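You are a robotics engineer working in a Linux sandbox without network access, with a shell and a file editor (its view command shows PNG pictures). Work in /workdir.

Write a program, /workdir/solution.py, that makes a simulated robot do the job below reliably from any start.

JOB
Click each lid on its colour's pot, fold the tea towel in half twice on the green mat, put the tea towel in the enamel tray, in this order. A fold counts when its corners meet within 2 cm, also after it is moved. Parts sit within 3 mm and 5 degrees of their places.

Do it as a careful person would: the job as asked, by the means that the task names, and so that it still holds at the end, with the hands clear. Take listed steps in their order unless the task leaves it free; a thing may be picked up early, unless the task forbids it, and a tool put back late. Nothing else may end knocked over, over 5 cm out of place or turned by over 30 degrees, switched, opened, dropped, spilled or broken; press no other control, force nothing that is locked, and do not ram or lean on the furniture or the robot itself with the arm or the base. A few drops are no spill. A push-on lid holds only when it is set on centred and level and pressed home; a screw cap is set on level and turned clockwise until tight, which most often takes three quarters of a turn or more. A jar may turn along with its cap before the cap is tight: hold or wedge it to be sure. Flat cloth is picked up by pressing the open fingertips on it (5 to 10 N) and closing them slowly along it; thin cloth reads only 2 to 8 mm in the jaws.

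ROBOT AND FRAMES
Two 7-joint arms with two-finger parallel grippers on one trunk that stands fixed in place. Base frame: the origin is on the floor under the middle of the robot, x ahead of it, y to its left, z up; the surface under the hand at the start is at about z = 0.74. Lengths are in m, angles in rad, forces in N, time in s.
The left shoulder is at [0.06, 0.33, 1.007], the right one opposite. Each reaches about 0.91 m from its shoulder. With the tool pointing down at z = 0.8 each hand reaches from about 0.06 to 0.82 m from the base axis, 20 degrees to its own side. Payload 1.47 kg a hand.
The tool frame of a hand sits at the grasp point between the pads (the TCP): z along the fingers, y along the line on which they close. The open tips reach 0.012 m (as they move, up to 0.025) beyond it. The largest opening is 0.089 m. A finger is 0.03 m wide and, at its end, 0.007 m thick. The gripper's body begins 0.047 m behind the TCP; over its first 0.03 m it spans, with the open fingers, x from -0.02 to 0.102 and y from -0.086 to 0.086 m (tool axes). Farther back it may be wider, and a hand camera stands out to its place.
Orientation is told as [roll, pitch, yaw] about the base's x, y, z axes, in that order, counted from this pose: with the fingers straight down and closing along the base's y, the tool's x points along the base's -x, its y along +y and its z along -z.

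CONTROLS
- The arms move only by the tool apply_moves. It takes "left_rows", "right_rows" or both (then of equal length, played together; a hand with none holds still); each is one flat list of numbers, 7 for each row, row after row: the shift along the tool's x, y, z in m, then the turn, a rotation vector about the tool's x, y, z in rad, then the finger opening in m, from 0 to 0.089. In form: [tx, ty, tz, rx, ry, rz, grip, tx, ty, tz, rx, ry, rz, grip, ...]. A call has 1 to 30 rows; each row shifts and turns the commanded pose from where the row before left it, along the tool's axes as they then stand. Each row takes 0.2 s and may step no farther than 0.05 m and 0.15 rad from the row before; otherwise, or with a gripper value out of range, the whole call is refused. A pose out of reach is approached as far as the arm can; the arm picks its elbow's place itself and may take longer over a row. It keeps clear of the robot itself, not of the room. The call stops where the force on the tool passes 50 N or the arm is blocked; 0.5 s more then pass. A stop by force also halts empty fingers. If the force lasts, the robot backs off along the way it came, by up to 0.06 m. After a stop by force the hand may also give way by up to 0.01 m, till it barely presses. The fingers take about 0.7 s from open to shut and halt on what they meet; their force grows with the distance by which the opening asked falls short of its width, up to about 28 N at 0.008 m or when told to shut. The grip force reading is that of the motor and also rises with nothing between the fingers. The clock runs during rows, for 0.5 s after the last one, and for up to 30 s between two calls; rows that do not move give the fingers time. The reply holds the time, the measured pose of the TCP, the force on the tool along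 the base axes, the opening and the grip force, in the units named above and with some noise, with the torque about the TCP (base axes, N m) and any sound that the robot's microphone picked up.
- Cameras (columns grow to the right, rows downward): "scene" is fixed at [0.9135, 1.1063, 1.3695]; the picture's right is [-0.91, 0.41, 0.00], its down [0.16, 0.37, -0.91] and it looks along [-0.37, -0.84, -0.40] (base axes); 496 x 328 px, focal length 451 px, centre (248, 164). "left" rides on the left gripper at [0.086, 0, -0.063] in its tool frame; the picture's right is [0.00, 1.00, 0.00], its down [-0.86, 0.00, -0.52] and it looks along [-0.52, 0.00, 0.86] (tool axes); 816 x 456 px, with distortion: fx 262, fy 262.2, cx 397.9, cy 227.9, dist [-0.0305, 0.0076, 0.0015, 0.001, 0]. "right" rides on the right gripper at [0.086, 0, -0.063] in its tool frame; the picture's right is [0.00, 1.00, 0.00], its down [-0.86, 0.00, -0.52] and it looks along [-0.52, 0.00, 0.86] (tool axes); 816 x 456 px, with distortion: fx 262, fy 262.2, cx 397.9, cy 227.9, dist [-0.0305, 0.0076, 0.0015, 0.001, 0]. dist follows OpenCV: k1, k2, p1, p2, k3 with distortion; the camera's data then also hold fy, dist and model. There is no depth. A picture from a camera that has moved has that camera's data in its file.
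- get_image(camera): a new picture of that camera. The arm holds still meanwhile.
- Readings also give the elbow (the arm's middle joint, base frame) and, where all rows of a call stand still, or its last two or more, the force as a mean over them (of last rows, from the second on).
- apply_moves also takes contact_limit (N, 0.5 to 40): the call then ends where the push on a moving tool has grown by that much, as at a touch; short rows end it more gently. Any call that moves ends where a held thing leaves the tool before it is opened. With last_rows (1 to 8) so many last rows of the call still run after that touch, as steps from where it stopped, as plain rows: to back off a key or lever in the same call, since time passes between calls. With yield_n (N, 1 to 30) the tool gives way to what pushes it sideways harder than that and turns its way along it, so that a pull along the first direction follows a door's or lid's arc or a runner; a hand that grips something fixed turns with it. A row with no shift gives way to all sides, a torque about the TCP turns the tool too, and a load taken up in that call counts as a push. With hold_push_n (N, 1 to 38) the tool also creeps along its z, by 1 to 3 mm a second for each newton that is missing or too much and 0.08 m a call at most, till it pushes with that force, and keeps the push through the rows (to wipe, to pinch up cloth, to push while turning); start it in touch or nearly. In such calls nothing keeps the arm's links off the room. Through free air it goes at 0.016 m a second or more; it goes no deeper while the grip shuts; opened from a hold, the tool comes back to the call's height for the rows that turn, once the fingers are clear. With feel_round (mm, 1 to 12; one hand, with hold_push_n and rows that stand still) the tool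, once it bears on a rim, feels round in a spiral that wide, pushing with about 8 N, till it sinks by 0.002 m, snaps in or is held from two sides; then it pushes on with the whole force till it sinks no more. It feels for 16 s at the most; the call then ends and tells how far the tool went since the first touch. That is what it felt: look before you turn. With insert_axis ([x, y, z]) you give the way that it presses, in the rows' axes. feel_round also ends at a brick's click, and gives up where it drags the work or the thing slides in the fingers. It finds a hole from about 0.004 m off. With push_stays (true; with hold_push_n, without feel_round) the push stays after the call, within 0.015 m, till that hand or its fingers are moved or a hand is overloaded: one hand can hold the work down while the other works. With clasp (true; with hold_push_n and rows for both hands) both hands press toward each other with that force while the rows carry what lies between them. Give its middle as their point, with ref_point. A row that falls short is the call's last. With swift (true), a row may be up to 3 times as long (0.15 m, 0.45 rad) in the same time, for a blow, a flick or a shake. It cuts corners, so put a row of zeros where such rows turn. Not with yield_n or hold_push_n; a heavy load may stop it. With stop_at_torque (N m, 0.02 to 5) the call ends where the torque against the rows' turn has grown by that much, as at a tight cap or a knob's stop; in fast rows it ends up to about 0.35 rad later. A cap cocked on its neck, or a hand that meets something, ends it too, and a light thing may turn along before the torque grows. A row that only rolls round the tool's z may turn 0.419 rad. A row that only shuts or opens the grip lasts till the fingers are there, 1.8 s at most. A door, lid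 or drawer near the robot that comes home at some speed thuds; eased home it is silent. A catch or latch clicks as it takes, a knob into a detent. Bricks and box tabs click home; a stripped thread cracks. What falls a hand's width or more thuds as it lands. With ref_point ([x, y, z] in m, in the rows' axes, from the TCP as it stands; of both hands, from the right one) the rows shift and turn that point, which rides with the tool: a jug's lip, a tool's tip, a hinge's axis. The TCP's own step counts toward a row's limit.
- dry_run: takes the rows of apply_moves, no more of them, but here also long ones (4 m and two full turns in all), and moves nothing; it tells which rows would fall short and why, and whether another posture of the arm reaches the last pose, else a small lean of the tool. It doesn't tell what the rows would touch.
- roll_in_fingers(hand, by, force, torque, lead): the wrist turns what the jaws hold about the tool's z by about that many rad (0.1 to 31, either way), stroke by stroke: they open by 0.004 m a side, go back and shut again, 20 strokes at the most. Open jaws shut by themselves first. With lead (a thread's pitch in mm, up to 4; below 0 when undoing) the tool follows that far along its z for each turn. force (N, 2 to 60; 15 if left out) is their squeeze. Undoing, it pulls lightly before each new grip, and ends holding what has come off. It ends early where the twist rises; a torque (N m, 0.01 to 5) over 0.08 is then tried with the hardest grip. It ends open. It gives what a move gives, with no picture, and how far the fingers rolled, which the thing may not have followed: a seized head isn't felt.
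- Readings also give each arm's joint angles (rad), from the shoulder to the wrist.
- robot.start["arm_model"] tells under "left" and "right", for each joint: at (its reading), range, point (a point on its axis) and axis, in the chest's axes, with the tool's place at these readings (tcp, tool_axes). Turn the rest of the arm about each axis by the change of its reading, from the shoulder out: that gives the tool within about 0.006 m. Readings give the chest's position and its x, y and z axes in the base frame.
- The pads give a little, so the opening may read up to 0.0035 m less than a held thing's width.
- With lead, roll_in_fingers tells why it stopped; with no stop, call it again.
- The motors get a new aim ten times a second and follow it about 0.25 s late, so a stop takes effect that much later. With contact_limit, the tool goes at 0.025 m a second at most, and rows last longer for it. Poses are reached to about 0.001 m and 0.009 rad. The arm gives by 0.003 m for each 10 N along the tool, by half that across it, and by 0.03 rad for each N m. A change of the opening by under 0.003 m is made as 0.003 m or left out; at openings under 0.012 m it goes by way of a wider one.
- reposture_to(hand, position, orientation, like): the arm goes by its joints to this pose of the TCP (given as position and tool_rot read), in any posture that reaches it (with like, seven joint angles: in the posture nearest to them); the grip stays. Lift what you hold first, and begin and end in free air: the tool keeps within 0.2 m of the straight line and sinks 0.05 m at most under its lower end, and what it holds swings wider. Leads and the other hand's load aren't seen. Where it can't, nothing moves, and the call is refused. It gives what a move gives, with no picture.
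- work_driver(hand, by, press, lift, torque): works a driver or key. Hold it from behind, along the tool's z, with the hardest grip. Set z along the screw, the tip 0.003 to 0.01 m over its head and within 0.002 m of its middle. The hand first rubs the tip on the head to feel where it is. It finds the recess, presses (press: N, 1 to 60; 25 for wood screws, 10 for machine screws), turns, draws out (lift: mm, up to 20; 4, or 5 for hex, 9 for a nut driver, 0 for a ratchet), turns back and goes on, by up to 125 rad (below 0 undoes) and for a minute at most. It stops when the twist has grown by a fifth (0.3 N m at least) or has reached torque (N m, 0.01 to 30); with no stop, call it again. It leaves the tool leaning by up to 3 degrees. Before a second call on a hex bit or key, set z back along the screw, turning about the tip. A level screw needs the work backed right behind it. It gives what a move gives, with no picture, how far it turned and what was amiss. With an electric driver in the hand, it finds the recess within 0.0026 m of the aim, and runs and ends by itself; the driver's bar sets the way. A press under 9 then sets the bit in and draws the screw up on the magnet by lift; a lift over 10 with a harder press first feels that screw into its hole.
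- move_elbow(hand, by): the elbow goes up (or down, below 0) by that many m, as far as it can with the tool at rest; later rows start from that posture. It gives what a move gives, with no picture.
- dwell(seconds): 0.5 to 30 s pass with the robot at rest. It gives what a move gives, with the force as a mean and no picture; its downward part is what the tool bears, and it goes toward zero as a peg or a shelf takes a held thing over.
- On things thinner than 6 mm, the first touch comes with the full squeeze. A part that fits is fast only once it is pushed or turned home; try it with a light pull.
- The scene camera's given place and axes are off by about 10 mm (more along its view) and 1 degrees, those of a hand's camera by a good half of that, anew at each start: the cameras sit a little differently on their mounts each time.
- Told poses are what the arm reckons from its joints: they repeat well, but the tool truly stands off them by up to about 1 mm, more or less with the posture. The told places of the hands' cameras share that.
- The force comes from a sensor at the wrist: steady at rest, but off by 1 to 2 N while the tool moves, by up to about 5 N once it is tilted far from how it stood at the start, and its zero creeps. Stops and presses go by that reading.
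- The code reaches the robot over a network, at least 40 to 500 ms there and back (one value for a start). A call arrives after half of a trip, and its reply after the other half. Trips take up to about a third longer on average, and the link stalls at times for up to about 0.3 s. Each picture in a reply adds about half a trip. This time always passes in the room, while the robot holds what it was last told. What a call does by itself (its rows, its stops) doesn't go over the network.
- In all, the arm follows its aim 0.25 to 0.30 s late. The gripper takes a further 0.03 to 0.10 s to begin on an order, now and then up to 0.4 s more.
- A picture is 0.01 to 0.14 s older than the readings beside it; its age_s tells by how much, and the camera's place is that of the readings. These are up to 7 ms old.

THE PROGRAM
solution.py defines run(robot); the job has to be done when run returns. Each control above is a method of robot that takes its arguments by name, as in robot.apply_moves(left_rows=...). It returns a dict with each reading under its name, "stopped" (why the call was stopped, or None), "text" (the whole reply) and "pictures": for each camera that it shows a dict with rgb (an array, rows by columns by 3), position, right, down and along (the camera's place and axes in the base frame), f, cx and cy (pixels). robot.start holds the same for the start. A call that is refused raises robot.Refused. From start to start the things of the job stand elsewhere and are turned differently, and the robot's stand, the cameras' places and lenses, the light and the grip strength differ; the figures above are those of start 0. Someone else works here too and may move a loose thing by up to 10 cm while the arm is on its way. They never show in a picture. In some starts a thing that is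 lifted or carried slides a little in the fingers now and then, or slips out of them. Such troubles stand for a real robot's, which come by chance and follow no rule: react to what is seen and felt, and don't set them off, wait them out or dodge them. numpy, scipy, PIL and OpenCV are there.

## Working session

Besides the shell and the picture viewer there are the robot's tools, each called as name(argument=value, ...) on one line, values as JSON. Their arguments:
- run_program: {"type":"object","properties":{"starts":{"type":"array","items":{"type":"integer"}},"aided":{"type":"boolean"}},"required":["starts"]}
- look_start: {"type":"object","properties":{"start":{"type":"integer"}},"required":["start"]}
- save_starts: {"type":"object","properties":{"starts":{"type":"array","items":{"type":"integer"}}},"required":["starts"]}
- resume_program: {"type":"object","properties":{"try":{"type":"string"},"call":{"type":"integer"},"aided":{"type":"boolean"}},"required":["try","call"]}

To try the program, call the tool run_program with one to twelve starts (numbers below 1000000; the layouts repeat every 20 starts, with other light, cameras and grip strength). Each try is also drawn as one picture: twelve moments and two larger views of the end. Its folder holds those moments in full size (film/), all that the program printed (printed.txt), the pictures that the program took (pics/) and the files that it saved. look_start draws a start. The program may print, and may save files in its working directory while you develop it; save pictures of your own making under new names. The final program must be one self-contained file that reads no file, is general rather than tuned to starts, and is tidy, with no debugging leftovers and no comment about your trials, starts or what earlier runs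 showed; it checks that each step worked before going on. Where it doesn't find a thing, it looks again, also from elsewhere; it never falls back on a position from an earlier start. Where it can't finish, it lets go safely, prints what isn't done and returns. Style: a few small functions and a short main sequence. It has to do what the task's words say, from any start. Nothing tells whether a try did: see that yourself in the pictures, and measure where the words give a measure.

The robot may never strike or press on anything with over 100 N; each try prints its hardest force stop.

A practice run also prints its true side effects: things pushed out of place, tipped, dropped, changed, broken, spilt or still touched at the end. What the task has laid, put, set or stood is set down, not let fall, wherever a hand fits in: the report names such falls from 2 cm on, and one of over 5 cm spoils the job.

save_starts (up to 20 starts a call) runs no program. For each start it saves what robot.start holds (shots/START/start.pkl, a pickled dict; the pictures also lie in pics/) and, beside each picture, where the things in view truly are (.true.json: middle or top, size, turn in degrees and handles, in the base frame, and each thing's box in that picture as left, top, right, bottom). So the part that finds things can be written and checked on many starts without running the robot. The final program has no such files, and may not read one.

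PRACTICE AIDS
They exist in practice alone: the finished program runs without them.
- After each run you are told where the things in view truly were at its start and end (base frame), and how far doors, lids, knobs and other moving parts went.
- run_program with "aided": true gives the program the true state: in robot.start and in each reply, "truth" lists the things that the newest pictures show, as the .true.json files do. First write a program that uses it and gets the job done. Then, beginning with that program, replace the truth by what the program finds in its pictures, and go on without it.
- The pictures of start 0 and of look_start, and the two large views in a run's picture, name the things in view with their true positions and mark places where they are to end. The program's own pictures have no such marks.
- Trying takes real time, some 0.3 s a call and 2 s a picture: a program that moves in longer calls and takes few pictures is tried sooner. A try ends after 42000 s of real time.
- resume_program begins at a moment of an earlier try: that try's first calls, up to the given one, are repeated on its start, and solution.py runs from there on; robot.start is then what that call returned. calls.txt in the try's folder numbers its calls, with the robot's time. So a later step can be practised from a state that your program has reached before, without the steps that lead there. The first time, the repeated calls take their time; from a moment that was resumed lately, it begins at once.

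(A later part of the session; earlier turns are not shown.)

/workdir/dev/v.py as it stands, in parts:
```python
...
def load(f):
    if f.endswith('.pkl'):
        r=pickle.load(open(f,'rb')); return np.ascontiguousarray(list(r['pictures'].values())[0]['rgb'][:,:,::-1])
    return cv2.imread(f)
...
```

```bash
cd /workdir; cat dev/m_towel.py dev/wrap.py dev/mk.sh dev/xmk.sh dev/x_base.py; ls dev
```

```text
def survey(rig):
    V = [(h, View(rig.robot.start['pictures'][h], np.zeros(6))) for h in HANDS]
    rig.go({'left': [at('left', (0.4, 0.33), 1.1, PI, np.array([0.2, 0]))], 'right': [at('right', (0.45, -0.22), 1.15, -PI, np.array([0.35, 0]))]}, swift=True)
    V += [(h, rig.view(h)) for h in HANDS]
    calibrate(rig, V)
    rack = rig.mat + [-0.18, 0.49]
    for l, r in ((at('left', rack + [0, -0.1], 0.95, PI / 2), camera_over(rig.mat + [-0.1, -0.05], 0.47, -PI / 2)),
                 (at('left', rack + [0, 0.08], 0.95, 1.5 * PI), camera_over(rig.mat + [-0.1, -0.1], 0.4, -1.5 * PI)),
                 (camera_over(rig.mat + [-0.03, 0.28], 0.45, PI), camera_over(rig.mat + [-0.05, -0.12], 0.45, -PI))):
        rig.go({'left': [l], 'right': [r]}, swift=True)
        V += [(h, rig.view(h)) for h in HANDS]
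    calibrate(rig, V)
def run(robot):
    rig = Rig(robot)
    survey(rig)
    tangled = False
    for _ in range(1):
        outline = spread(rig, tangled); tangled = True; s = as_sheet(outline); log('FLAT', round(s.length, 4), s.widths.round(3).tolist())
        if not fold_first(rig, outline): continue
        outline, view = look_at_mat(rig); s = as_sheet(outline)
        log('STRIP', round(s.length, 4), s.widths.round(3).tolist())
        if s.widths.max() > 0.21 or abs(s.length - LONG) > 0.04: continue
        if not fold_second(rig, outline): continue
        outline, view = look_at_mat(rig); s = as_sheet(outline)
        log('PACKET', round(s.length, 4), s.widths.round(3).tolist())
        if s.widths.max() > 0.22 or abs(s.length - LONG / 2) > 0.04: continue
        tray = rig.mat + [0.05, 0.49]
        carry(rig, outline, tray)
        rig.go({'left': [rig.nudged('left', z=0.1), camera_over(tray - [0.03, 0], 0.3, PI)]}, grip=OPEN, swift=True); rig.view('left')
        return


# ======== development wrapper
import pickle as _pickle, time as _time
_LOG = open('log.txt', 'w')
def log(*a): print(*a, file=_LOG, flush=True)
def _short(v):
    if isinstance(v, np.ndarray): return str(v.round(4).tolist()) if v.size < 13 else '<%s>' % (v.shape,)
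    if isinstance(v, (float, np.floating)): return '%.4f' % v
    if isinstance(v, dict): return '{' + ', '.join('%s: %s' % (k, _short(x)) for k, x in v.items()) + '}'
    if isinstance(v, (list, tuple)): return '(' + ', '.join(map(_short, v[:8])) + ')'
    if isinstance(v, (Rig, View)): return type(v).__name__
    return str(v)
def _towel(r):
    T = [x for x in r.get('truth') or [] if x['name'] == 'tea towel']
    if not T: return ''
    C = np.array(T[0]['own_corners'])
    return 'D%s Z%s' % ([int(1e3 * norm(C[i] - C[j])) for i, j in ((0, 3), (1, 2), (0, 1), (2, 3), (0, 2), (1, 3))], [int(round(1e3 * (z - 0.74))) for z in C[:, 2]])
class _Proxy:
    def __init__(s, robot): s._r = robot; s.start = robot.start; s.Refused = robot.Refused; s.n = 0; s.k = 0; s.rig = None
    def __getattr__(s, name):
        f = getattr(s._r, name)
        def call(**kw):
            t = _time.time(); r = f(**kw); s.k += 1
            if name == 'get_image':
                s.n += 1; _pickle.dump(r, open('shot%03d_%s.pkl' % (s.n, kw['camera']), 'wb'))
                T = [x for x in r.get('truth') or [] if x['name'] == 'tea towel']; extra = ''
                if T:
                    C = np.array(T[0]['own_corners'])
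                    extra = '%s open %.2f d %s' % (C.tolist(), T[0]['lies_open'], [int(1e3 * norm(C[i] - C[j])) for i, j in ((0, 3), (1, 2), (0, 1), (2, 3), (0, 2), (1, 3))])
                log('  #%d shot%03d_%s' % (s.k, s.n, kw['camera']), extra)
            else:
                hs = [h for h in HANDS if h + '_rows' in kw or kw.get('hand') == h]
                log('  #%d t=%.1f real %.0f' % (s.k, r['time_s'], _time.time() - t), *['%s %s %s F%s gap %.4f %s' % (h[0], r[h + '_position'], np.round(r[h + '_tool_rot'], 2).tolist(), r[h + '_wrist_force'], r[h + '_finger_gap'], r[h + '_gripper_force']) for h in hs],
                    {k: v for k, v in kw.items() if 'rows' not in k and k != 'swift'} or '', r['stopped'] or '', *[l for l in r['text'].split('\n') if 'heard' in l or 'short' in l or 'felt' in l or 'feel' in l], _towel(r))
            return r
        return call
def _trace(name):
    f = globals()[name]
    def g(*a, **kw):
        log('>', name, ', '.join(_short(x) for x in a if not isinstance(x, (Rig, View))))
        r = f(*a, **kw)
        log('<', name, _short(r))
        if name == 'calibrate': log('mat', np.r_[a[0].mount['left'], a[0].mount['right'], a[0].mat].round(4))
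        return r
    globals()[name] = g
for _n in TRACE: _trace(_n)
_run = run
def run(robot):
    try: _run(_Proxy(robot))
    except Unfinished as e: log('UNFINISHED', e)
    except Exception:
        import traceback; log(traceback.format_exc()); raise
#!/bin/bash
# usage: mk.sh main.py "traced names"
cd /workdir; { cat src/[0-6]_*.py; cat $1; echo "TRACE = '$2'.split()"; cat dev/wrap.py; } > solution.py; python3 -m pyflakes solution.py 2>/dev/null; python3 -c "import ast;ast.parse(open('/workdir/solution.py').read())"
#!/bin/bash
cd /workdir; cat dev/x_base.py $1 > /tmp/x_main.py; dev/mk.sh /tmp/x_main.py "$2"
import re as _re, os as _os
def boot(robot, rundir):
    L = open('/workdir/runs/%s/log.txt' % rundir).read(); x = np.array(_re.findall(r'\nmat \[([^\]]*)\]', L)[-1].split(), float)
    rig = Rig(robot); rig.mount = {'left': x[:6], 'right': x[6:12]}; rig.mat = x[12:14]
    for h in HANDS: rig.grip[h] = 0 if rig.gap(h) < 0.013 else rig.gap(h)
    return rig
def corners(rig, tag, hand='right'):
    T = [x for x in rig.last.get('truth') or [] if x['name'] == 'tea towel']
    if T:
        C = np.array(T[0]['own_corners']); p = rig.pose(hand)
        log('C', tag, np.round(1e3 * (C - [p[0], p[1], 0.74])).astype(int).tolist(), 'max', int(1e3 * max(norm(a - b) for a in C for b in C)))
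def variant(n):
    for k in range(n):
        try: _os.mkdir('/workdir/dev/lock/%d' % k); return k
        except FileExistsError: pass
    return n - 1
def wait(rig, hand, n=5):
    rig.play({hand: [[0] * 6 + [rig.grip[hand]]] * n})
def true_corners(rig):
    return np.array([x for x in rig.last['truth'] if x['name'] == 'tea towel'][0]['own_corners'])
def narrow(rig, hand, start, end, force, bias=np.zeros(2), n=8):
    pose = rig.pose(hand)
    gaps = np.r_[[start] * 3, np.linspace(start, end, n + 1)[1:], end]
    path = np.c_[np.outer(gaps / 2, bias), -0.0115 * (gaps / 0.085) ** 3] @ tool_axes(pose[3], pose[4:])
    path[1::2, 0] += 0.0002
    rig.grip[hand] = end
    rig.play({hand: np.c_[np.diff(path, axis=0), np.zeros((len(gaps) - 1, 3)), gaps[1:]]}, hold_push_n=force)
def square_up(rig, hand, tip, inward, depth, ends, floor=TABLE, force=4):
    yaw = yaw_closing_along(hand, heading(across(inward)), tip)
    come_down(rig, {hand: touching(hand, tip + (depth - 0.015) * inward, floor + 0.018, yaw)}, 0.085)
    gap = 0.085
    for end in ends:
        narrow(rig, hand, gap, end, force, n=max(2, int((gap - end) / 0.005))); gap = end; corners(rig, 'narrowed %.3f' % end, hand)
    rig.go({hand: [rig.pose(hand) + [0, 0, 0.002, 0, 0, 0], rig.pose(hand) + [0, 0, 0.05, 0, 0, 0]]}, grip=gap + 0.008)
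    corners(rig, 'squared', hand)
def slide(rig, hand, xy, yaw, shift, floor=TABLE, force=4, opening=0.06):
    come_down(rig, {hand: touching(hand, xy, floor + 0.03, yaw)}, opening)
    pose = rig.pose(hand); n = int(norm(shift) / 0.003) + 1
    step = np.r_[shift / n, 0] @ tool_axes(pose[3], pose[4:])
    rig.play({hand: [[0.0002 * (-1) ** k, 0, 0, 0, 0, 0, opening] for k in range(4)] + [[*step, 0, 0, 0, opening]] * n}, hold_push_n=force)
    corners(rig, 'slid', hand)
    rig.go({hand: [rig.pose(hand) + [0, 0, 0.05, 0, 0, 0]]}); corners(rig, 'lifted', hand)
def fence(rig, hand, edge, inward, ends, floor=TABLE, force=5):
    """edge: point on the protruding end; the outer finger lands on it, the inner one stays."""
    yaw = yaw_closing_along(hand, heading(inward), edge)
    come_down(rig, {hand: touching(hand, edge + (0.0425 + 0.004) * inward, floor + 0.021, yaw)}, 0.085)
    gap = 0.085
    for end in ends:
        narrow(rig, hand, gap, end, force, bias=-inward, n=max(2, int((gap - end) / 0.005))); gap = end; corners(rig, 'fence %.3f' % end, hand)
    rig.go({hand: [rig.pose(hand) + [0, 0, 0.05, 0, 0, 0]]}, step=0.02)
    corners(rig, 'fenced', hand)
def park(rig, hand):
    rig.go({hand: [at(hand, (0.35, 0.47 * SIDE[hand]), 1.05, SIDE[hand] * PI)]}, swift=True)
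def sweep(rig, hand, outward, gaps, force):
    """Pressed finger move; the finger on the outward side moves, the other stays."""
    pose, gaps = rig.pose(hand), np.asarray(gaps, float)
    real = np.maximum(gaps, 0.005)
    path = np.c_[np.outer(real / 2, outward), -0.0115 * (real / 0.085) ** 3] @ tool_axes(pose[3], pose[4:])
    path[1::2, 0] += 0.0002
    rig.grip[hand] = gaps[-1]
    rig.play({hand: np.c_[np.diff(path, axis=0), np.zeros((len(gaps) - 1, 3)), gaps[1:]]}, hold_push_n=force)
def grab_end(rig, hand, edge, outward, floor, depth=0.06, force=7):
    opening = depth + 0.008
    yaw = yaw_closing_along(hand, heading(outward), edge)
    come_down(rig, {hand: touching(hand, edge + (opening / 2 - depth) * outward, floor + 0.029, yaw)}, opening)
    sweep(rig, hand, outward, [opening] * 4 + list(np.linspace(opening, 0.014, 11)[1:]) + [0] * 4, force)
    return yaw
def drop_end(rig, hand, outward, opening=0.075, force=6):
    sweep(rig, hand, outward, [0] * 4 + list(np.linspace(0.014, opening, 10)) + [opening], force)
    corners(rig, 'stroked', hand)
    rig.go({hand: [rig.pose(hand) + [0, 0, 0.04, 0, 0, 0]]})
def pair(centre, way, span, z, leans):
    """way: heading of the strip; left takes the near side"""
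    side = across(towards(way)); out = {}
    for hand, lean in zip(HANDS, leans):
        s = SIDE[hand] * side
        out[hand] = at(hand, centre + s * (span / 2 - 0.015), z + 0.015 * np.sin(lean), way - PI / 2 - (PI if hand == 'right' else 0), -s * lean)
    return out
def both(rig, *poses, **kw):
    return rig.go({h: [p[h] for p in poses] for h in HANDS}, **kw)
def close_pressed(rig, hands, start, end, force, settle=3):
    n = max(2, int(round((start - end) / 0.005)))
    gaps = np.r_[[start] * settle, np.linspace(start, end, n + 1)[1:], end]
    rig.grip.update(dict.fromkeys(hands, end))
    rig.play(dict.fromkeys(hands, [[0.0002 * (-1) ** k, 0, 0, 0, 0, 0, g] for k, g in enumerate(gaps)]), hold_push_n=force)
def lengths(rig, tag, d):
    C = true_corners(rig)[[0, 3, 2, 1]]; T = [x for x in rig.last['truth'] if x['name'] == 'tea towel'][0]
    log('L', tag, 'along', np.round(-1e3 * (C[:, :2] - C[0, :2]) @ d).tolist(), 'side', np.round(1e3 * (C[:, :2] - C[0, :2]) @ across(d)).tolist(), 'z', np.round(1e3 * (C[:, 2] - 0.74)).tolist(),
        'max', int(1e3 * max(norm(a - b) for a in C for b in C)), 'top', T['top_z'], 'c0', C[0, :2])
def jog(rig, hand, stop, d, travel, floor=TABLE, tilt=0.08, force=5, hold=0.015):
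    opening = travel + hold
    pose = touching(hand, stop + d * opening / 2, floor + 0.032, yaw_closing_along(hand, heading(d), stop))
    pose[4:] += tilt * d; pose[:2] -= 0.024 * tilt * d
    come_down(rig, {hand: pose}, opening)
    sweep(rig, hand, d, [opening] * 5 + list(np.linspace(opening, hold, int(travel / 0.004) + 2)[1:]) + [hold] * 2, force); lengths(rig, 'jogged', d); rig.view(hand)
    rig.go({hand: [rig.pose(hand) + [0, 0, 0.05, 0, 0, 0]]}); lengths(rig, 'lifted', d)
def push_end(rig, hand, start, d, travels, floor, force=4):
    yaw = yaw_closing_along(hand, heading(d), start)
    come_down(rig, {hand: touching(hand, start - 0.007 * d, floor + 0.028, yaw)}, 0.0)
    pose = rig.pose(hand); axes = tool_axes(pose[3], pose[4:])
    for k, travel in enumerate(travels):
        n = int(travel / 0.003) + 1; step = np.r_[d * travel / n, 0] @ axes
        rig.play({hand: [[0.0002 * (-1) ** j, 0, 0, 0, 0, 0, 0] for j in range(4 if k == 0 else 0)] + [[*step, 0, 0, 0, 0]] * n}, hold_push_n=force)
        lengths(rig, 'pushed', d); rig.view(hand)
    rig.go({hand: [rig.nudged(hand, *(-0.004 * d), 0.003), rig.nudged(hand, *(-0.004 * d), 0.05)]}); lengths(rig, 'off', d)
def tips_at(point, yaw, lean):
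    return np.r_[point - 0.024 * tool_axes(yaw, lean)[:, 2], yaw, lean]
def hung(rig, tag, d, hand='left'):
    C = true_corners(rig)[[0, 3, 2, 1]]; p = rig.pose(hand)
    log('H', tag, 'below', np.round(1e3 * (p[2] - C[:, 2])).tolist(), 'ahead', np.round(1e3 * (C[:, :2] - p[:2]) @ d).tolist(), 'side', np.round(1e3 * (C[:, :2] - p[:2]) @ across(d)).tolist(), 'max', int(1e3 * max(norm(a - b) for a in C for b in C)))
    return p[2] - C[:, 2]
build.sh
cal0.py
crop.py
e1.py
e10.py
e2.py
e3.py
e4.py
e5.py
e6.py
e7.py
e8.py
e9.py
fake.py
kin.py
lg.sh
lib0.py
lib1.py
lib2.py
lock
m_left.png
m_right.png
m_scene.png
m_towel.py
mk.sh
mont.py
rounds.py
sl.py
src_017
sum.sh
swap.py
t_cal.py
t_col.py
t_lid.py
t_pack.py
t_pair.py
t_tow.py
t_tow2.py
t_z.py
t_zoom.py
v.png
v.py
v1.png
v2.png
vis.py
vis2.py
vis3.py
wrap.py
x1.py
x_base.py
xmk.sh
```

```bash
cd /workdir; ls runs | head -80 | tr '\n' ' '; ls runs/006_start0 runs/006_start0/pics | head -60; cat dev/v.py; cat dev/vis2.py; cat dev/t_lid.py
```

```text
002_start0 003_start1 003_start12 003_start14 003_start17 003_start18 003_start4 003_start6 003_start9 004_start0 004_start14 004_start16 004_start3 004_start4 004_start5 005_start0 005_start13 005_start14 005_start17 006_start0 006_start1 006_start14 006_start17 006_start3 006_start9 007_start0 007_start1 007_start14 007_start17 007_start3 007_start9 008_start0 009_start0 010_start0 011_start0 012_start0 013_start0 014_start0 015_start0 016_start0 016_start1 016_start14 016_start17 016_start7 016_start9 017_start0 017_start1 017_start14 017_start17 017_start7 017_start9 018_start17 019_start17 020_start17 021_start17 022_start17 023_start17 024_start17 025_start17 026_start17 027_start17 028_start17 029_start17 030_start17 031_start17 032_start17 033_start17 034_start17 035_start17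 036_start17 037_start17 038_start17 039_start17 040_start17 041_start17 042_start17 043_start17 044_start17 045_start17 046_start17 runs/006_start0:
calls.txt
film
film.png
log.txt
pics
printed.txt
shot01_left.pkl
shot02_right.pkl
shot03_left.pkl
shot04_right.pkl
shot05_left.pkl
shot06_right.pkl
shot07_left.pkl
shot08_left.pkl
shot09_left.pkl
shot10_left.pkl
shot11_left.pkl
shot12_left.pkl
shot13_left.pkl
shot14_left.pkl
shot15_right.pkl
shot16_right.pkl
shot17_scene.pkl
shot18_right.pkl
shot19_right.pkl
shot20_scene.pkl
shot21_right.pkl
shot22_right.pkl
shot23_scene.pkl
shot24_right.pkl
shot25_right.pkl
shot26_scene.pkl
shot27_right.pkl
shot28_right.pkl
shot29_scene.pkl
shot30_right.pkl
shot31_right.pkl
solution.py

runs/006_start0/pics:
000_left.json
000_left.png
000_right.json
000_right.png
000_scene.json
000_scene.png
002_left.json
002_left.png
003_right.json
003_right.png
006_left.json
006_left.png
007_right.json
007_right.png
009_left.json
009_left.png
010_right.json
010_right.png
013_left.json
import sys, pickle, cv2, numpy as np
def load(f):
    if f.endswith('.pkl'):
        r=pickle.load(open(f,'rb')); return np.ascontiguousarray(list(r['pictures'].values())[0]['rgb'][:,:,::-1])
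    return cv2.imread(f)
def sheet(ims,cols=2,sc=1.0,labels=None,out='/workdir/dev/v.png'):
    h=max(i.shape[0] for i in ims); w=max(i.shape[1] for i in ims); o=[]
    for k,i in enumerate(ims):
        c=np.zeros((h,w,3),np.uint8); c[:i.shape[0],:i.shape[1]]=i
        c=cv2.resize(c,None,fx=sc,fy=sc,interpolation=cv2.INTER_AREA if sc<1 else cv2.INTER_CUBIC)
        if labels: cv2.putText(c,labels[k],(4,14),0,0.45,(0,0,255),1,cv2.LINE_AA)
        o.append(c)
    while len(o)%cols: o.append(np.zeros_like(o[0]))
    cv2.imwrite(out,np.vstack([np.hstack(o[i:i+cols]) for i in range(0,len(o),cols)]))
if __name__=='__main__':
    fs=sys.argv[3:]
    sheet([load(f) for f in fs],int(sys.argv[1]),float(sys.argv[2]),[f.replace('runs/','').replace('.pkl','').replace('.png','') for f in fs])
from vis import *
# log(red/green), log(blue/green) under white light
TINTS = {'wood': (0.21, -0.31), 'mat': (-0.44, -0.17), 'plain': (0.0, 0.0), 'pink': (0.33, 0.2),
         'green': (-0.48, -0.47), 'red': (0.85, -0.03)}
NAMES = list(TINTS)
LID = (0.021, 0.016, 0.757)
POT = (0.018, 0.028, 0.775)
def white_point(view):
    rg, bg, g = chroma(view.rgb)
    m = green_mask(view.rgb)
    return np.array([np.median(rg[m]), np.median(bg[m])]) - TINTS['mat']
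def classify(view, white):
    rg, bg, g = chroma(view.rgb)
    d = [np.hypot(rg - white[0] - a, bg - white[1] - b) for a, b in TINTS.values()]
    lab = np.argmin(d, 0)
    lab[(g < 35) & (np.hypot(rg - white[0], bg - white[1]) < 0.3)] = NAMES.index('plain')
    return lab.astype(np.uint8), g
def colour_mask(view, colour):
    if colour == 'white': return (view.lab == 2) & (view.g > 85)
    if colour == 'black': return (view.lab == 2) & (view.g < 135)
    return view.lab == NAMES.index(colour)
def disc(r, res):
    k = np.arange(-int(0.036 / res), int(0.036 / res) + 1) * res
    return (np.hypot(*np.meshgrid(k, k)) < r).astype(np.float32)
def spots(view, colour, lo, hi):
    res = 0.002
    own = view.plan(lo, hi, 0.77, res, colour_mask(view, colour).astype(np.float32))
    inner, ring = disc(0.017, res), disc(0.035, res) - disc(0.027, res)
    score = cv2.filter2D(own, -1, inner / inner.sum() - 1.5 * ring / ring.sum())
    out = []
    while score.max() > 0.3 and len(out) < 6:
        i, j = np.unravel_index(score.argmax(), score.shape)
        out.append((lo + np.array([i, j]) * res, score[i, j]))
        cv2.circle(score, (int(j), int(i)), 18, 0, -1)
    return out
RING = np.c_[np.cos(np.arange(96) * np.pi / 48), np.sin(np.arange(96) * np.pi / 48)]
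def rims(x, shape):
    r, h, _ = shape
    pts = np.vstack([np.c_[RING * r, np.full(96, s * h / 2)] for s in (1, -1)])
    return Rot.from_rotvec([x[3], x[4], 0]).apply(pts) + x[:3]
def outline_edges(view, pts, colour, span):
    n = RING[::2]
    px = view.pixel(pts)
    at = px[np.argmax(px @ n.T, 0)]
    s = np.arange(-span - 2.5, span + 2.6, 0.5)
    line = at[:, None] + s[:, None] * n[:, None]
    prof = sample(view.rgb.astype(np.float32), line)
    own = sample(colour_mask(view, colour).astype(np.float32), line)
    back = sample((view.lab < 2).astype(np.float32), line)
    grad = np.linalg.norm(prof[:, 6:-4] - prof[:, 4:-6], axis=2)
    fit = grad * own[:, :-10] * back[:, 10:]
    k = fit.argmax(1)
    w = np.maximum(grad - 0.5 * grad[np.arange(len(k)), k][:, None], 0) * (np.abs(np.arange(grad.shape[1]) - k[:, None]) <= 3)
    off = (w * s[5:-5]).sum(1) / np.maximum(w.sum(1), 1e-6)
    h, wd = view.lab.shape
    ok = (fit.max(1) > 5) & (np.abs(at - [wd / 2, h / 2]) < [wd / 2 - 4, h / 2 - 4]).all(1)
    return n[ok], ((at * n).sum(1) + off)[ok]
def fit_round(views, colour, shape, x, free):
    x0 = np.array(x, float); x = x0.copy()
    sigma = np.array([1, 1, 0.01, 0.5, 0.5]) * free
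    for span, scale in ((0.009, 2), (0.005, 1), (0.002, 0.5)):
        edges = [outline_edges(v, rims(x, shape), colour, np.ceil(span * v.K[0, 0] / np.linalg.norm(v.p - x[:3]))) for v in views]
        def misfit(u):
            pts = rims(x0 + u * sigma, shape)
            return np.concatenate([(v.pixel(pts) @ n.T).max(0) - d for v, (n, d) in zip(views, edges)])
        def cost(u):
            r = misfit(u) / scale
            return np.r_[np.sign(r) * np.sqrt(np.log1p(r * r)), u]
        u = least_squares(cost, (x - x0) / np.maximum(sigma, 1e-9), x_scale=[0.002, 0.002, 0.3, 0.3, 0.3], max_nfev=12).x
        x = x0 + u * sigma
    r = misfit(u)
    return x, np.sum(np.abs(r) < 0.7) / (48 * len(views)), (np.median(r) if len(r) else 0)
import sys,glob,pickle,time,json; sys.path.insert(0,'dev')
from vis2 import *
np.set_printoptions(precision=1,suppress=True,linewidth=200,sign=' ')
for d in sorted(glob.glob('runs/005*'))+sorted(glob.glob('runs/003*')):
    s=int(d.split('start')[1]); st=pickle.load(open(f'shots/{s}/start.pkl','rb'))
    V=[(h,View(st['pictures'][h])) for h in('left','right')]
    for f in sorted(glob.glob(d+'/shot*.pkl'))[:7]:
        r=pickle.load(open(f,'rb')); h=f.split('_')[-1][:-4]; V.append((h,View(r['pictures'][h])))
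    T=r['truth']; mat=np.array([t for t in T if t['name']=='green mat'][0]['top'])
    L=sorted([t for t in T if t['name']=='pot lid'],key=lambda t:t['centre'][1])
    x,r=calibrate(V)
    LV=[v for h,v in V if h=='left']; white=white_point(max(LV,key=lambda v:green_mask(v.rgb).sum()))
    for v in LV: v.lab,v.g=classify(v,white)
    print(d,'mat',(x[12:14]-mat[:2])*1e3,x[:6]*1e3)
    t0=time.time()
    for colour,lid,slot in zip(('pink','black','green','red','white'),L,(0,2,-1,-2,1)):
        pot=mat[:2]+[-0.115,0.49+slot*0.055]
        sp=spots(LV[-1],colour,mat[:2]+[-0.3,0.2],mat[:2]+[0.1,0.8]) if '005' in d else []
        a,qa,ma=fit_round(LV[1:],colour,LID,[*(np.array(lid['centre'][:2])+0.003),0.757,0,0],np.ones(5))
        b,qb,mb=fit_round(LV[1:],colour,POT,[*(pot+0.003),0.775,0,0],np.array([1,1,1,0,0]))
        print('  %5s lid'%colour,(a[:3]-lid['centre'])*1e3,'tilt %2.0f/%2d q%.2f %.1f'%(np.degrees(np.hypot(*a[3:])),lid['tilt'],qa,ma),'pot',(b[:3]-[*pot,0.775])*1e3,'q%.2f %.1f'%(qb,mb),['%.2f'%q for _,q in sp])
print(time.time()-t0)
```

```bash
cd /workdir; python3 - <<'E'
import pickle
r=pickle.load(open('runs/006_start0/shot010_left.pkl','rb'))
for t in r['truth']: print(t)
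print({k:(v if k!='rgb' else v.shape) for k,v in r['pictures']['left'].items()})
E
cat runs/005_start0/log.txt 2>/dev/null | head -120
```

```text
apply_moves t=1.9 real 6.1 l [0.4, 0.15, 1.05, 1.571, -0.0, -0.0] F[-0.1, 0.0, 0.1] gap 0.0888 0.1 q[1.2, -0.4, -0.6, 2.1, -0.2, 1.4, -0.9] r [0.4, -0.32, 1.1, -1.571, 0.001, -0.002] F[0.1, -0.3, 0.2] gap 0.0888 0.1 q[0.1, -0.5, -0.1, 2.1, -0.0, 1.5, -1.5] 
get_image t=1.9 real 2.4 
  towel [[0.412, -0.306, 0.741], [0.424, -0.482, 0.745], [0.39, -0.353, 0.796], [0.312, -0.227, 0.741]] 0.803 0.25
get_image t=1.9 real 2.1 
  towel [[0.412, -0.306, 0.741], [0.424, -0.482, 0.745], [0.39, -0.353, 0.796], [0.312, -0.227, 0.741]] 0.803 0.25
apply_moves t=4.4 real 5.2 l [0.4, 0.12, 1.001, 3.145, -0.002, -0.0] F[-0.1, 0.1, -0.1] gap 0.0888 0.1 q[1.0, -0.3, -0.4, 2.2, -0.1, 1.2, 0.6] r [0.501, -0.219, 1.152, -3.14, -0.002, -0.0] F[-0.3, 0.3, 0.4] gap 0.0888 0.0 q[0.0, -0.0, 0.2, 1.6, 0.0, 1.6, 0.2] 
get_image t=4.4 real 1.9 
  towel [[0.412, -0.306, 0.741], [0.424, -0.482, 0.745], [0.39, -0.353, 0.796], [0.312, -0.227, 0.741]] 0.803 0.25
get_image t=4.4 real 3.2 
  towel [[0.412, -0.306, 0.741], [0.424, -0.482, 0.745], [0.39, -0.353, 0.796], [0.312, -0.227, 0.741]] 0.803 0.25
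apply_moves t=7.0 real 4.2 l [0.4, 0.15, 0.95, 4.713, -0.002, -0.002] F[-0.2, 0.1, 0.1] gap 0.0888 0.1 q[0.7, -0.3, -0.2, 2.4, -0.1, 1.0, 2.1] r [0.449, -0.321, 0.978, -4.719, 0.002, 0.005] F[-0.5, 0.1, 0.1] gap 0.0888 0.2 q[-0.2, -0.3, 0.2, 2.3, 0.1, 1.1, 1.5] 
get_image t=7.0 real 1.7 
  towel [[0.412, -0.306, 0.741], [0.424, -0.482, 0.745], [0.39, -0.353, 0.796], [0.312, -0.227, 0.741]] 0.803 0.25
get_image t=7.0 real 2.0 
  towel [[0.412, -0.306, 0.741], [0.424, -0.482, 0.745], [0.39, -0.353, 0.796], [0.312, -0.227, 0.741]] 0.803 0.25
apply_moves t=9.6 real 4.0 l [0.33, 0.271, 1.001, 3.135, 0.005, 0.005] F[-0.1, 0.1, 0.0] gap 0.0888 0.1 q[0.9, -0.8, -0.5, 2.5, -0.4, 1.4, 0.6] r [0.45, -0.319, 1.101, -3.136, 0.0, -0.002] F[-0.1, -0.4, 0.3] gap 0.0888 0.2 q[0.0, -0.3, 0.0, 2.0, 0.0, 1.5, 0.0] 
get_image t=9.6 real 1.7 
  towel [[0.412, -0.306, 0.741], [0.424, -0.482, 0.745], [0.39, -0.353, 0.796], [0.312, -0.227, 0.741]] 0.803 0.25
[([0.307, 0.147, 0.757], 0), ([0.307, 0.209, 0.757], 0), ([0.307, 0.27, 0.757], 0), ([0.307, 0.332, 0.757], 0), ([0.296, 0.409, 0.757], 0)]
apply_moves t=11.8 real 5.6 l [0.307, 0.147, 0.86, 1.569, -0.002, 0.002] F[0.1, 0.2, 0.3] gap 0.06 0.0 q[1.5, -0.6, -0.9, 2.7, -0.6, 0.9, -0.5] 
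get_image t=11.8 real 2.1 
  towel [[0.412, -0.306, 0.741], [0.424, -0.482, 0.745], [0.39, -0.353, 0.796], [0.312, -0.227, 0.741]] 0.803 0.25
apply_moves t=13.6 real 3.0 l [0.308, 0.145, 0.775, 1.571, -0.002, -0.0] F[-0.1, -0.1, -0.2] gap 0.06 0.1 q[1.8, -0.2, -1.2, 2.8, -0.5, 0.5, -0.6] 
apply_moves t=14.7 real 2.6 l [0.307, 0.146, 0.775, 1.579, -0.0, -0.0] F[-0.1, -0.3, 0.1] gap 0.0424 28.4 q[1.7, -0.2, -1.2, 2.8, -0.5, 0.5, -0.6] 
LID 0 off [-0. -0.]
apply_moves t=17.4 real 7.2 l [0.385, 0.301, 0.849, 1.569, -0.0, -0.004] F[-0.1, 0.0, -0.2] gap 0.0424 28.2 q[1.2, -0.7, -1.2, 2.7, -0.8, 1.0, -0.9] 
get_image t=17.4 real 2.3 
  towel [[0.412, -0.306, 0.741], [0.424, -0.482, 0.745], [0.39, -0.353, 0.796], [0.312, -0.227, 0.741]] 0.803 0.25
apply_moves t=19.3 real 4.8 l [0.385, 0.269, 0.82, 1.568, -0.0, -0.001] F[0.2, 0.0, 0.0] gap 0.0424 27.8 q[1.4, -0.6, -1.3, 2.7, -0.8, 0.8, -0.8] 
apply_moves t=21.4 real 7.3 l [0.385, 0.269, 0.807, 1.568, -0.0, -0.0] F[-0.3, 0.1, 0.6] gap 0.0424 27.7 q[1.4, -0.5, -1.4, 2.7, -0.8, 0.8, -0.8] stopped in row 7 (left hand): the force on the tool changed by as much as was asked; the commanded pose now lies on the row's line, as far along as the tool got
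apply_moves t=23.4 real 10.5 l [0.385, 0.269, 0.806, 1.569, -0.002, 0.0] F[-6.6, 2.3, 16.1] gap 0.0424 27.8 q[1.5, -0.5, -1.4, 2.7, -0.8, 0.7, -0.8]  heard: snap
apply_moves t=25.3 real 9.2 l [0.386, 0.268, 0.787, 1.567, -0.0, -0.0] F[-11.8, 1.8, 31.5] gap 0.042 28.3 q[1.6, -0.4, -1.5, 2.7, -0.8, 0.6, -0.8] 
7, -0.0002, 1.0]]
apply_moves t=28.1 real 8.3 l [0.385, 0.27, 0.787, 1.569, -0.0, -0.0] F[0.1, 0.0, 0.1] gap 0.0548 0.0 q[1.6, -0.4, -1.5, 2.7, -0.8, 0.7, -0.8] 
apply_moves t=29.2 real 2.2 l [0.385, 0.271, 0.851, 1.569, 0.004, -0.002] F[0.2, -0.1, 0.0] gap 0.0548 0.0 q[1.3, -0.6, -1.1, 2.7, -0.7, 0.9, -0.8] 
get_image t=29.2 real 2.2 
  towel [[0.412, -0.306, 0.741], [0.424, -0.482, 0.745], [0.39, -0.353, 0.796], [0.312, -0.227, 0.741]] 0.803 0.25
RESULT [([0.0, 0.0, 0.788], 0)]
apply_moves t=30.5 real 2.0 l [0.307, 0.209, 0.86, 1.572, -0.002, 0.007] F[-0.1, -0.4, -0.1] gap 0.06 0.1 q[1.3, -0.8, -0.9, 2.8, -0.7, 1.0, -0.6] 
get_image t=30.5 real 1.9 
  towel [[0.412, -0.306, 0.741], [0.424, -0.482, 0.745], [0.39, -0.353, 0.796], [0.312, -0.227, 0.741]] 0.803 0.25
apply_moves t=32.2 real 3.4 l [0.307, 0.209, 0.775, 1.572, -0.005, -0.003] F[-0.1, -0.1, -0.1] gap 0.06 0.1 q[1.4, -0.4, -1.2, 2.9, -0.7, 0.5, -0.6] 
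apply_moves t=33.5 real 4.5 l [0.307, 0.209, 0.775, 1.572, -0.003, -0.005] F[-0.2, 0.1, 0.2] gap 0.0424 27.6 q[1.4, -0.4, -1.2, 2.9, -0.8, 0.5, -0.6] 
LID 1 off [-0.00105 -0.00105]
apply_moves t=35.7 real 8.4 l [0.385, 0.41, 0.85, 1.571, 0.002, 0.002] F[-0.2, -0.3, 0.0] gap 0.0424 27.6 q[1.0, -0.8, -1.3, 2.6, -0.9, 1.1, -1.1] 
get_image t=35.7 real 2.6 
  towel [[0.412, -0.306, 0.741], [0.424, -0.482, 0.745], [0.39, -0.353, 0.796], [0.312, -0.227, 0.741]] 0.803 0.25
apply_moves t=37.6 real 8.1 l [0.383, 0.379, 0.82, 1.573, 0.002, 0.002] F[0.0, 0.1, -0.2] gap 0.0424 27.9 q[1.1, -0.7, -1.3, 2.7, -0.9, 0.9, -1.0] 
apply_moves t=39.1 real 5.5 l [0.384, 0.378, 0.814, 1.573, 0.002, 0.0] F[-0.2, -0.1, 0.1] gap 0.0424 28.2 q[1.1, -0.7, -1.4, 2.7, -1.0, 0.9, -1.0] stopped in row 4 (left hand): the force on the tool changed by as much as was asked; the commanded pose now lies on the row's line, as far along as the tool got
apply_moves t=41.0 real 10.2 l [0.385, 0.378, 0.81, 1.573, 0.002, 0.0] F[-3.8, 0.5, 15.3] gap 0.0424 27.7 q[1.2, -0.7, -1.4, 2.7, -1.0, 0.9, -1.0] 
apply_moves t=43.0 real 12.1 l [0.386, 0.379, 0.787, 1.573, 0.003, 0.002] F[-3.6, 0.7, 19.0] gap 0.042 28.0 q[1.2, -0.7, -1.5, 2.7, -1.0, 0.8, -1.0] 
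3, -0.0002, 1.0]]
apply_moves t=44.7 real 7.2 l [0.386, 0.379, 0.786, 1.573, 0.002, 0.002] F[-0.1, 0.0, 0.1] gap 0.0548 0.0 q[1.3, -0.7, -1.5, 2.7, -1.0, 0.8, -1.0] 
apply_moves t=46.0 real 4.1 l [0.382, 0.379, 0.855, 1.571, -0.002, -0.005] F[0.0, -0.3, 0.4] gap 0.0548 0.0 q[1.0, -0.8, -1.2, 2.6, -0.8, 1.0, -1.1] 
get_image t=46.0 real 2.2 
  towel [[0.412, -0.306, 0.741], [0.424, -0.482, 0.745], [0.39, -0.353, 0.796], [0.312, -0.227, 0.741]] 0.803 0.25
RESULT [([0.0, 0.002, 0.789], 0)]
apply_moves t=48.1 real 6.0 l [0.307, 0.27, 0.86, 1.571, -0.002, -0.002] F[-0.1, -0.2, -0.1] gap 0.0595 0.1 q[1.0, -0.9, -0.9, 2.9, -0.7, 1.1, -0.8] 
get_image t=48.1 real 2.1 
  towel [[0.412, -0.306, 0.741], [0.424, -0.482, 0.745], [0.39, -0.353, 0.796], [0.312, -0.227, 0.741]] 0.803 0.25
apply_moves t=49.8 real 3.5 l [0.307, 0.27, 0.774, 1.571, -0.003, -0.0] F[-0.3, -0.2, 0.0] gap 0.0595 0.1 q[1.2, -0.5, -1.2, 2.9, -0.9, 0.6, -0.7] 
apply_moves t=51.0 real 5.2 l [0.307, 0.27, 0.774, 1.571, 0.002, 0.005] F[-0.2, -0.2, 0.5] gap 0.0424 28.1 q[1.2, -0.5, -1.2, 2.9, -0.9, 0.6, -0.7] 
LID 2 off [-0.00175 -0.00175]
apply_moves t=53.3 real 12.1 l [0.384, 0.245, 0.85, 1.569, -0.0, -0.004] F[-0.1, 0.0, -0.1] gap 0.0424 28.2 q[1.3, -0.6, -1.1, 2.6, -0.7, 0.9, -0.8] 
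get_image t=53.3 real 2.2 
  towel [[0.412, -0.306, 0.741], [0.424, -0.482, 0.745], [0.39, -0.353, 0.796], [0.312, -0.227, 0.741]] 0.803 0.25
apply_moves t=56.0 real 7.3 l [0.384, 0.213, 0.82, 1.567, -0.003, 0.0] F[0.0, -0.2, -0.2] gap 0.0424 27.7 q[1.5, -0.4, -1.2, 2.6, -0.6, 0.7, -0.8] 
apply_moves t=58.1 real 8.7 l [0.384, 0.213, 0.806, 1.567, -0.002, 0.002] F[-0.2, 0.2, 1.5] gap 0.0424 27.8 q[1.6, -0.3, -1.3, 2.7, -0.6, 0.7, -0.8] stopped in row 7 (left hand): the force on the tool changed by as much as was asked; the commanded pose now lies on the row's line, as far along as the tool got
apply_moves t=60.1 real 9.5 l [0.385, 0.213, 0.805, 1.567, -0.003, 0.002] F[-4.7, 2.0, 15.7] gap 0.0424 28.0 q[1.6, -0.3, -1.3, 2.7, -0.6, 0.6, -0.8] 
apply_moves t=62.0 real 10.6 l [0.386, 0.212, 0.787, 1.571, -0.0, 0.002] F[-17.6, 6.4, 44.8] gap 0.042 27.6 q[1.8, -0.2, -1.5, 2.7, -0.5, 0.5, -0.9] 
 -0.0002, 1.0]]
apply_moves t=64.1 real 9.1 l [0.387, 0.211, 0.787, 1.573, -0.0, 0.002] F[-0.1, -0.3, 0.2] gap 0.0548 0.0 q[1.8, -0.2, -1.5, 2.7, -0.5, 0.5, -0.9] 
apply_moves t=65.2 real 3.0 l [0.38, 0.216, 0.85, 1.573, 0.004, -0.002] F[0.0, -0.4, -0.2] gap 0.0548 0.0 q[1.4, -0.5, -1.1, 2.6, -0.6, 0.8, -0.8] 
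get_image t=65.2 real 2.3 
  towel [[0.412, -0.306, 0.741], [0.424, -0.482, 0.745], [0.39, -0.353, 0.796], [0.312, -0.227, 0.741]] 0.803 0.25
RESULT [([0.001, -0.002, 0.789], 0)]
apply_moves t=66.7 real 4.2 l [0.307, 0.332, 0.86, 1.564, 0.003, -0.005] F[0.0, 0.2, 0.0] gap 0.06 0.0 q[0.8, -1.0, -0.9, 2.9, -0.8, 1.2, -0.9] 
get_image t=66.7 real 2.0 
  towel [[0.412, -0.306, 0.741], [0.424, -0.482, 0.745], [0.39, -0.353, 0.796], [0.312, -0.227, 0.741]] 0.803 0.25
apply_moves t=68.4 real 3.6 l [0.306, 0.333, 0.774, 1.576, -0.007, 0.009] F[0.0, 0.3, 0.2] gap 0.06 0.1 q[1.0, -0.7, -1.3, 2.9, -1.1, 0.8, -0.9] 
apply_moves t=69.8 real 4.9 l [0.306, 0.333, 0.774, 1.574, -0.003, 0.009] F[-0.1, -0.2, -0.1] gap 0.0424 28.3 q[1.0, -0.7, -1.3, 2.9, -1.1, 0.8, -0.9] 
LID 3 off [-0.00245 -0.00245]
apply_moves t=72.5 real 14.3 l [0.385, 0.191, 0.85, 1.569, -0.002, -0.002] F[0.1, -0.1, 0.0] gap 0.042 27.9 q[1.5, -0.4, -1.1, 2.6, -0.5, 0.8, -0.8] 
get_image t=72.5 real 2.6 
  towel [[0.412, -0.306, 0.741], [0.424, -0.482, 0.745], [0.39, -0.353, 0.796], [0.312, -0.227, 0.741]] 0.803 0.25
apply_moves t=75.2 real 8.5 l [0.383, 0.158, 0.82, 1.569, -0.002, -0.002] F[0.1, -0.2, 0.0] gap 0.042 28.0 q[1.7, -0.2, -1.3, 2.6, -0.4, 0.6, -0.8] 
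apply_moves t=76.7 real 6.0 l [0.383, 0.157, 0.814, 1.569, -0.002, -0.003] F[0.0, -0.3, 0.5] gap 0.042 27.8 q[1.8, -0.2, -1.3, 2.6, -0.3, 0.6, -0.8] stopped in row 4 (left hand): the force on the tool changed by as much as was asked; the commanded pose now lies on the row's line, as far along as the tool got
apply_moves t=78.7 real 10.9 l [0.386, 0.158, 0.804, 1.571, 0.0, -0.005] F[-1.1, 4.5, 10.2] gap 0.042 27.7 q[1.9, -0.1, -1.4, 2.6, -0.2, 0.6, -0.9]  heard: snap
apply_moves t=80.6 real 9.7 l [0.386, 0.155, 0.79, 1.574, 0.003, 0.002] F[-6.0, 1.3, 24.1] gap 0.0415 27.7 q[2.3, -0.1, -1.8, 2.6, -0.2, 0.5, -0.9] 
4, -0.0001, 1.0]]
apply_moves t=82.6 real 7.7 l [0.386, 0.155, 0.79, 1.574, 0.002, 0.002] F[0.0, -0.2, 0.2] gap 0.0552 0.0 q[2.3, -0.1, -1.8, 2.6, -0.2, 0.5, -0.9] 
apply_moves t=84.0 real 3.0 l [0.379, 0.16, 0.854, 1.567, -0.0, -0.007] F[0.1, -0.1, 0.3] gap 0.0552 0.1 q[1.6, -0.4, -1.1, 2.6, -0.5, 0.8, -0.7] 
get_image t=84.0 real 2.1 
  towel [[0.412, -0.306, 0.741], [0.424, -0.482, 0.745], [0.39, -0.353, 0.796], [0.312, -0.227, 0.741]] 0.803 0.25
RESULT [([0.001, -0.003, 0.788], 0)]
apply_moves t=85.7 real 3.2 l [0.295, 0.408, 0.861, 1.571, 0.007, -0.002] F[-0.2, -0.2, 0.5] gap 0.0604 0.1 q[0.6, -1.1, -1.0, 2.9, -0.9, 1.3, -1.2] 
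get_image t=85.7 real 1.7 
  towel [[0.412, -0.306, 0.741], [0.424, -0.482, 0.745], [0.39, -0.353, 0.796], [0.312, -0.227, 0.741]] 0.803 0.25
apply_moves t=87.4 real 3.1 l [0.296, 0.41, 0.775, 1.571, -0.011, 0.009] F[0.0, -0.2, 0.4] gap 0.0604 0.0 q[0.8, -0.9, -1.4, 2.9, -1.2, 0.9, -1.1] 
apply_moves t=88.5 real 3.0 l [0.296, 0.41, 0.775, 1.571, -0.009, 0.009] F[-0.2, -0.2, 0.2] gap 0.042 27.9 q[0.8, -0.9, -1.4, 2.9, -1.2, 0.9, -1.1] 
LID 4 off [-0.0035 -0.0035]
apply_moves t=90.3 real 6.9 l [0.386, 0.356, 0.85, 1.572, 0.0, -0.002] F[-0.2, 0.0, 0.0] gap 0.042 27.8 q[1.1, -0.7, -1.2, 2.6, -0.8, 1.0, -1.0] 
get_image t=90.3 real 2.4 
  towel [[0.412, -0.306, 0.741], [0.424, -0.482, 0.745], [0.39, -0.353, 0.796], [0.312, -0.227, 0.741]] 0.803 0.25
apply_moves t=92.2 real 5.6 l [0.38, 0.321, 0.82, 1.571, 0.0, -0.002] F[-0.1, -0.2, 0.1] gap 0.042 28.0 q[1.2, -0.6, -1.3, 2.7, -0.9, 0.9, -0.9] 
apply_moves t=93.7 real 5.7 l [0.381, 0.322, 0.814, 1.571, 0.002, -0.002] F[-0.5, -0.3, 1.1] gap 0.042 28.0 q[1.2, -0.6, -1.3, 2.7, -0.9, 0.8, -0.9] stopped in row 4 (left hand): the force on the tool changed by as much as was asked; the commanded pose now lies on the row's line, as far along as the tool got
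apply_moves t=95.6 real 9.7 l [0.385, 0.321, 0.808, 1.571, 0.012, -0.002] F[1.7, -0.1, 10.1] gap 0.0424 27.5 q[1.3, -0.6, -1.3, 2.7, -0.9, 0.8, -0.9] 
apply_moves t=97.6 real 9.7 l [0.386, 0.321, 0.796, 1.573, 0.012, -0.003] F[-4.5, 3.3, 26.9] gap 0.0415 27.7 q[1.3, -0.6, -1.4, 2.7, -0.9, 0.7, -0.9] 
5, -0.0002, 1.0]]
apply_moves t=99.6 real 6.5 l [0.386, 0.321, 0.797, 1.573, 0.014, -0.003] F[0.1, -0.4, 0.1] gap 0.0552 0.1 q[1.3, -0.6, -1.4, 2.7, -0.9, 0.7, -0.9] 
apply_moves t=100.8 real 2.5 l [0.377, 0.322, 0.849, 1.571, -0.01, 0.007] F[0.1, -0.3, -0.1] gap 0.0552 0.0 q[1.1, -0.7, -1.1, 2.7, -0.8, 1.0, -0.9] 
get_image t=100.8 real 2.2 
  towel [[0.412, -0.306, 0.741], [0.424, -0.482, 0.745], [0.39, -0.353, 0.796], [0.312, -0.227, 0.741]] 0.803 0.25
RESULT [([0.001, 0.0, 0.789], 0)]Traceback (most recent call last):
  File "<stdin>", line 2, in <module>
FileNotFoundError: [Errno 2] No such file or directory: 'runs/006_start0/shot010_left.pkl'
```

```bash
cd /workdir; python3 - <<'E'
import pickle
r=pickle.load(open('runs/006_start0/shot10_left.pkl','rb'))
for t in r['truth']: print(t)
print({k:(v if k!='rgb' else v.shape) for k,v in r['pictures']['left'].items()})
E
python3 dev/v.py 2 1.0 runs/006_start1/shot07_left.pkl runs/006_start1/shot08_left.pkl runs/006_start1/shot09_left.pkl runs/006_start1/shot10_left.pkl runs/006_start1/shot12_left.pkl runs/006_start1/shot14_left.pkl
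```

```text
{'name': 'pot lid', 'centre': [0.307, 0.209, 0.757], 'size': [0.042, 0.042, 0.016], 'yaw': -90.0, 'tilt': 0, 'foot_top_z': [0.749, 0.765]}
{'name': 'pot lid', 'centre': [0.296, 0.409, 0.757], 'size': [0.042, 0.042, 0.016], 'yaw': -54.0, 'tilt': 0, 'foot_top_z': [0.749, 0.765]}
{'name': 'pot lid', 'centre': [0.307, 0.147, 0.757], 'size': [0.042, 0.042, 0.016], 'yaw': -90.0, 'tilt': 0, 'foot_top_z': [0.749, 0.765]}
{'name': 'pot lid', 'centre': [0.307, 0.27, 0.757], 'size': [0.042, 0.042, 0.016], 'yaw': -90.0, 'tilt': 0, 'foot_top_z': [0.749, 0.765]}
{'name': 'pot lid', 'centre': [0.307, 0.332, 0.757], 'size': [0.042, 0.042, 0.016], 'yaw': -90.0, 'tilt': 0, 'foot_top_z': [0.749, 0.765]}
{'name': 'tea towel', 'centre': [0.379, -0.346, 0.761], 'corners': [[0.265, -0.348, 0.761], [0.397, -0.486, 0.756], [0.48, -0.362, 0.755], [0.322, -0.202, 0.741]], 'top_z': 0.803, 'own_corners': [[0.412, -0.306, 0.741], [0.424, -0.482, 0.745], [0.39, -0.353, 0.796], [0.312, -0.227, 0.741]], 'lies_open': 0.25}
{'name': 'green mat', 'top': [0.5, -0.22, 0.74], 'size': [0.64, 0.5], 'yaw': 90.0}
{'name': 'enamel tray', 'top': [0.55, 0.27, 0.753], 'size': [0.29, 0.224], 'yaw': -90.0}
{'name': 'finger paint set', 'centre': [0.385, 0.27, 0.769], 'size': [0.29, 0.056, 0.04], 'yaw': -90.0, 'tilt': 0, 'foot_top_z': [0.749, 0.789]}
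{'name': 'finger paint board', 'centre': [0.475, 0.27, 0.744], 'size': [0.32, 0.4, 0.009], 'yaw': -90.0, 'tilt': 0, 'foot_top_z': [0.74, 0.749]}
{'name': 'enamel tray', 'centre': [0.55, 0.27, 0.761], 'size': [0.3, 0.235, 0.025], 'yaw': -90.0, 'tilt': 0, 'foot_top_z': [0.749, 0.774]}
{'name': 'drying rack', 'centre': [0.58, 0.615, 0.754], 'size': [0.3, 0.14, 0.028], 'yaw': -90.0, 'tilt': 0, 'foot_top_z': [0.74, 0.768]}
{'position': array([0.3056, 0.1929, 0.9238]), 'right': array([-1.e+00, -8.e-04, -6.e-04]), 'down': array([-0.0009,  0.8554,  0.5179]), 'along': array([ 1.000e-04,  5.179e-01, -8.554e-01]), 'f': 262.0, 'cx': 397.9, 'cy': 227.9, 'fy': 262.2, 'dist': array([-0.0305,  0.0076,  0.0015,  0.001 ,  0.    ]), 'model': 'radial', 'age_s': 0.022, 'rgb': (456, 816, 3)}
```

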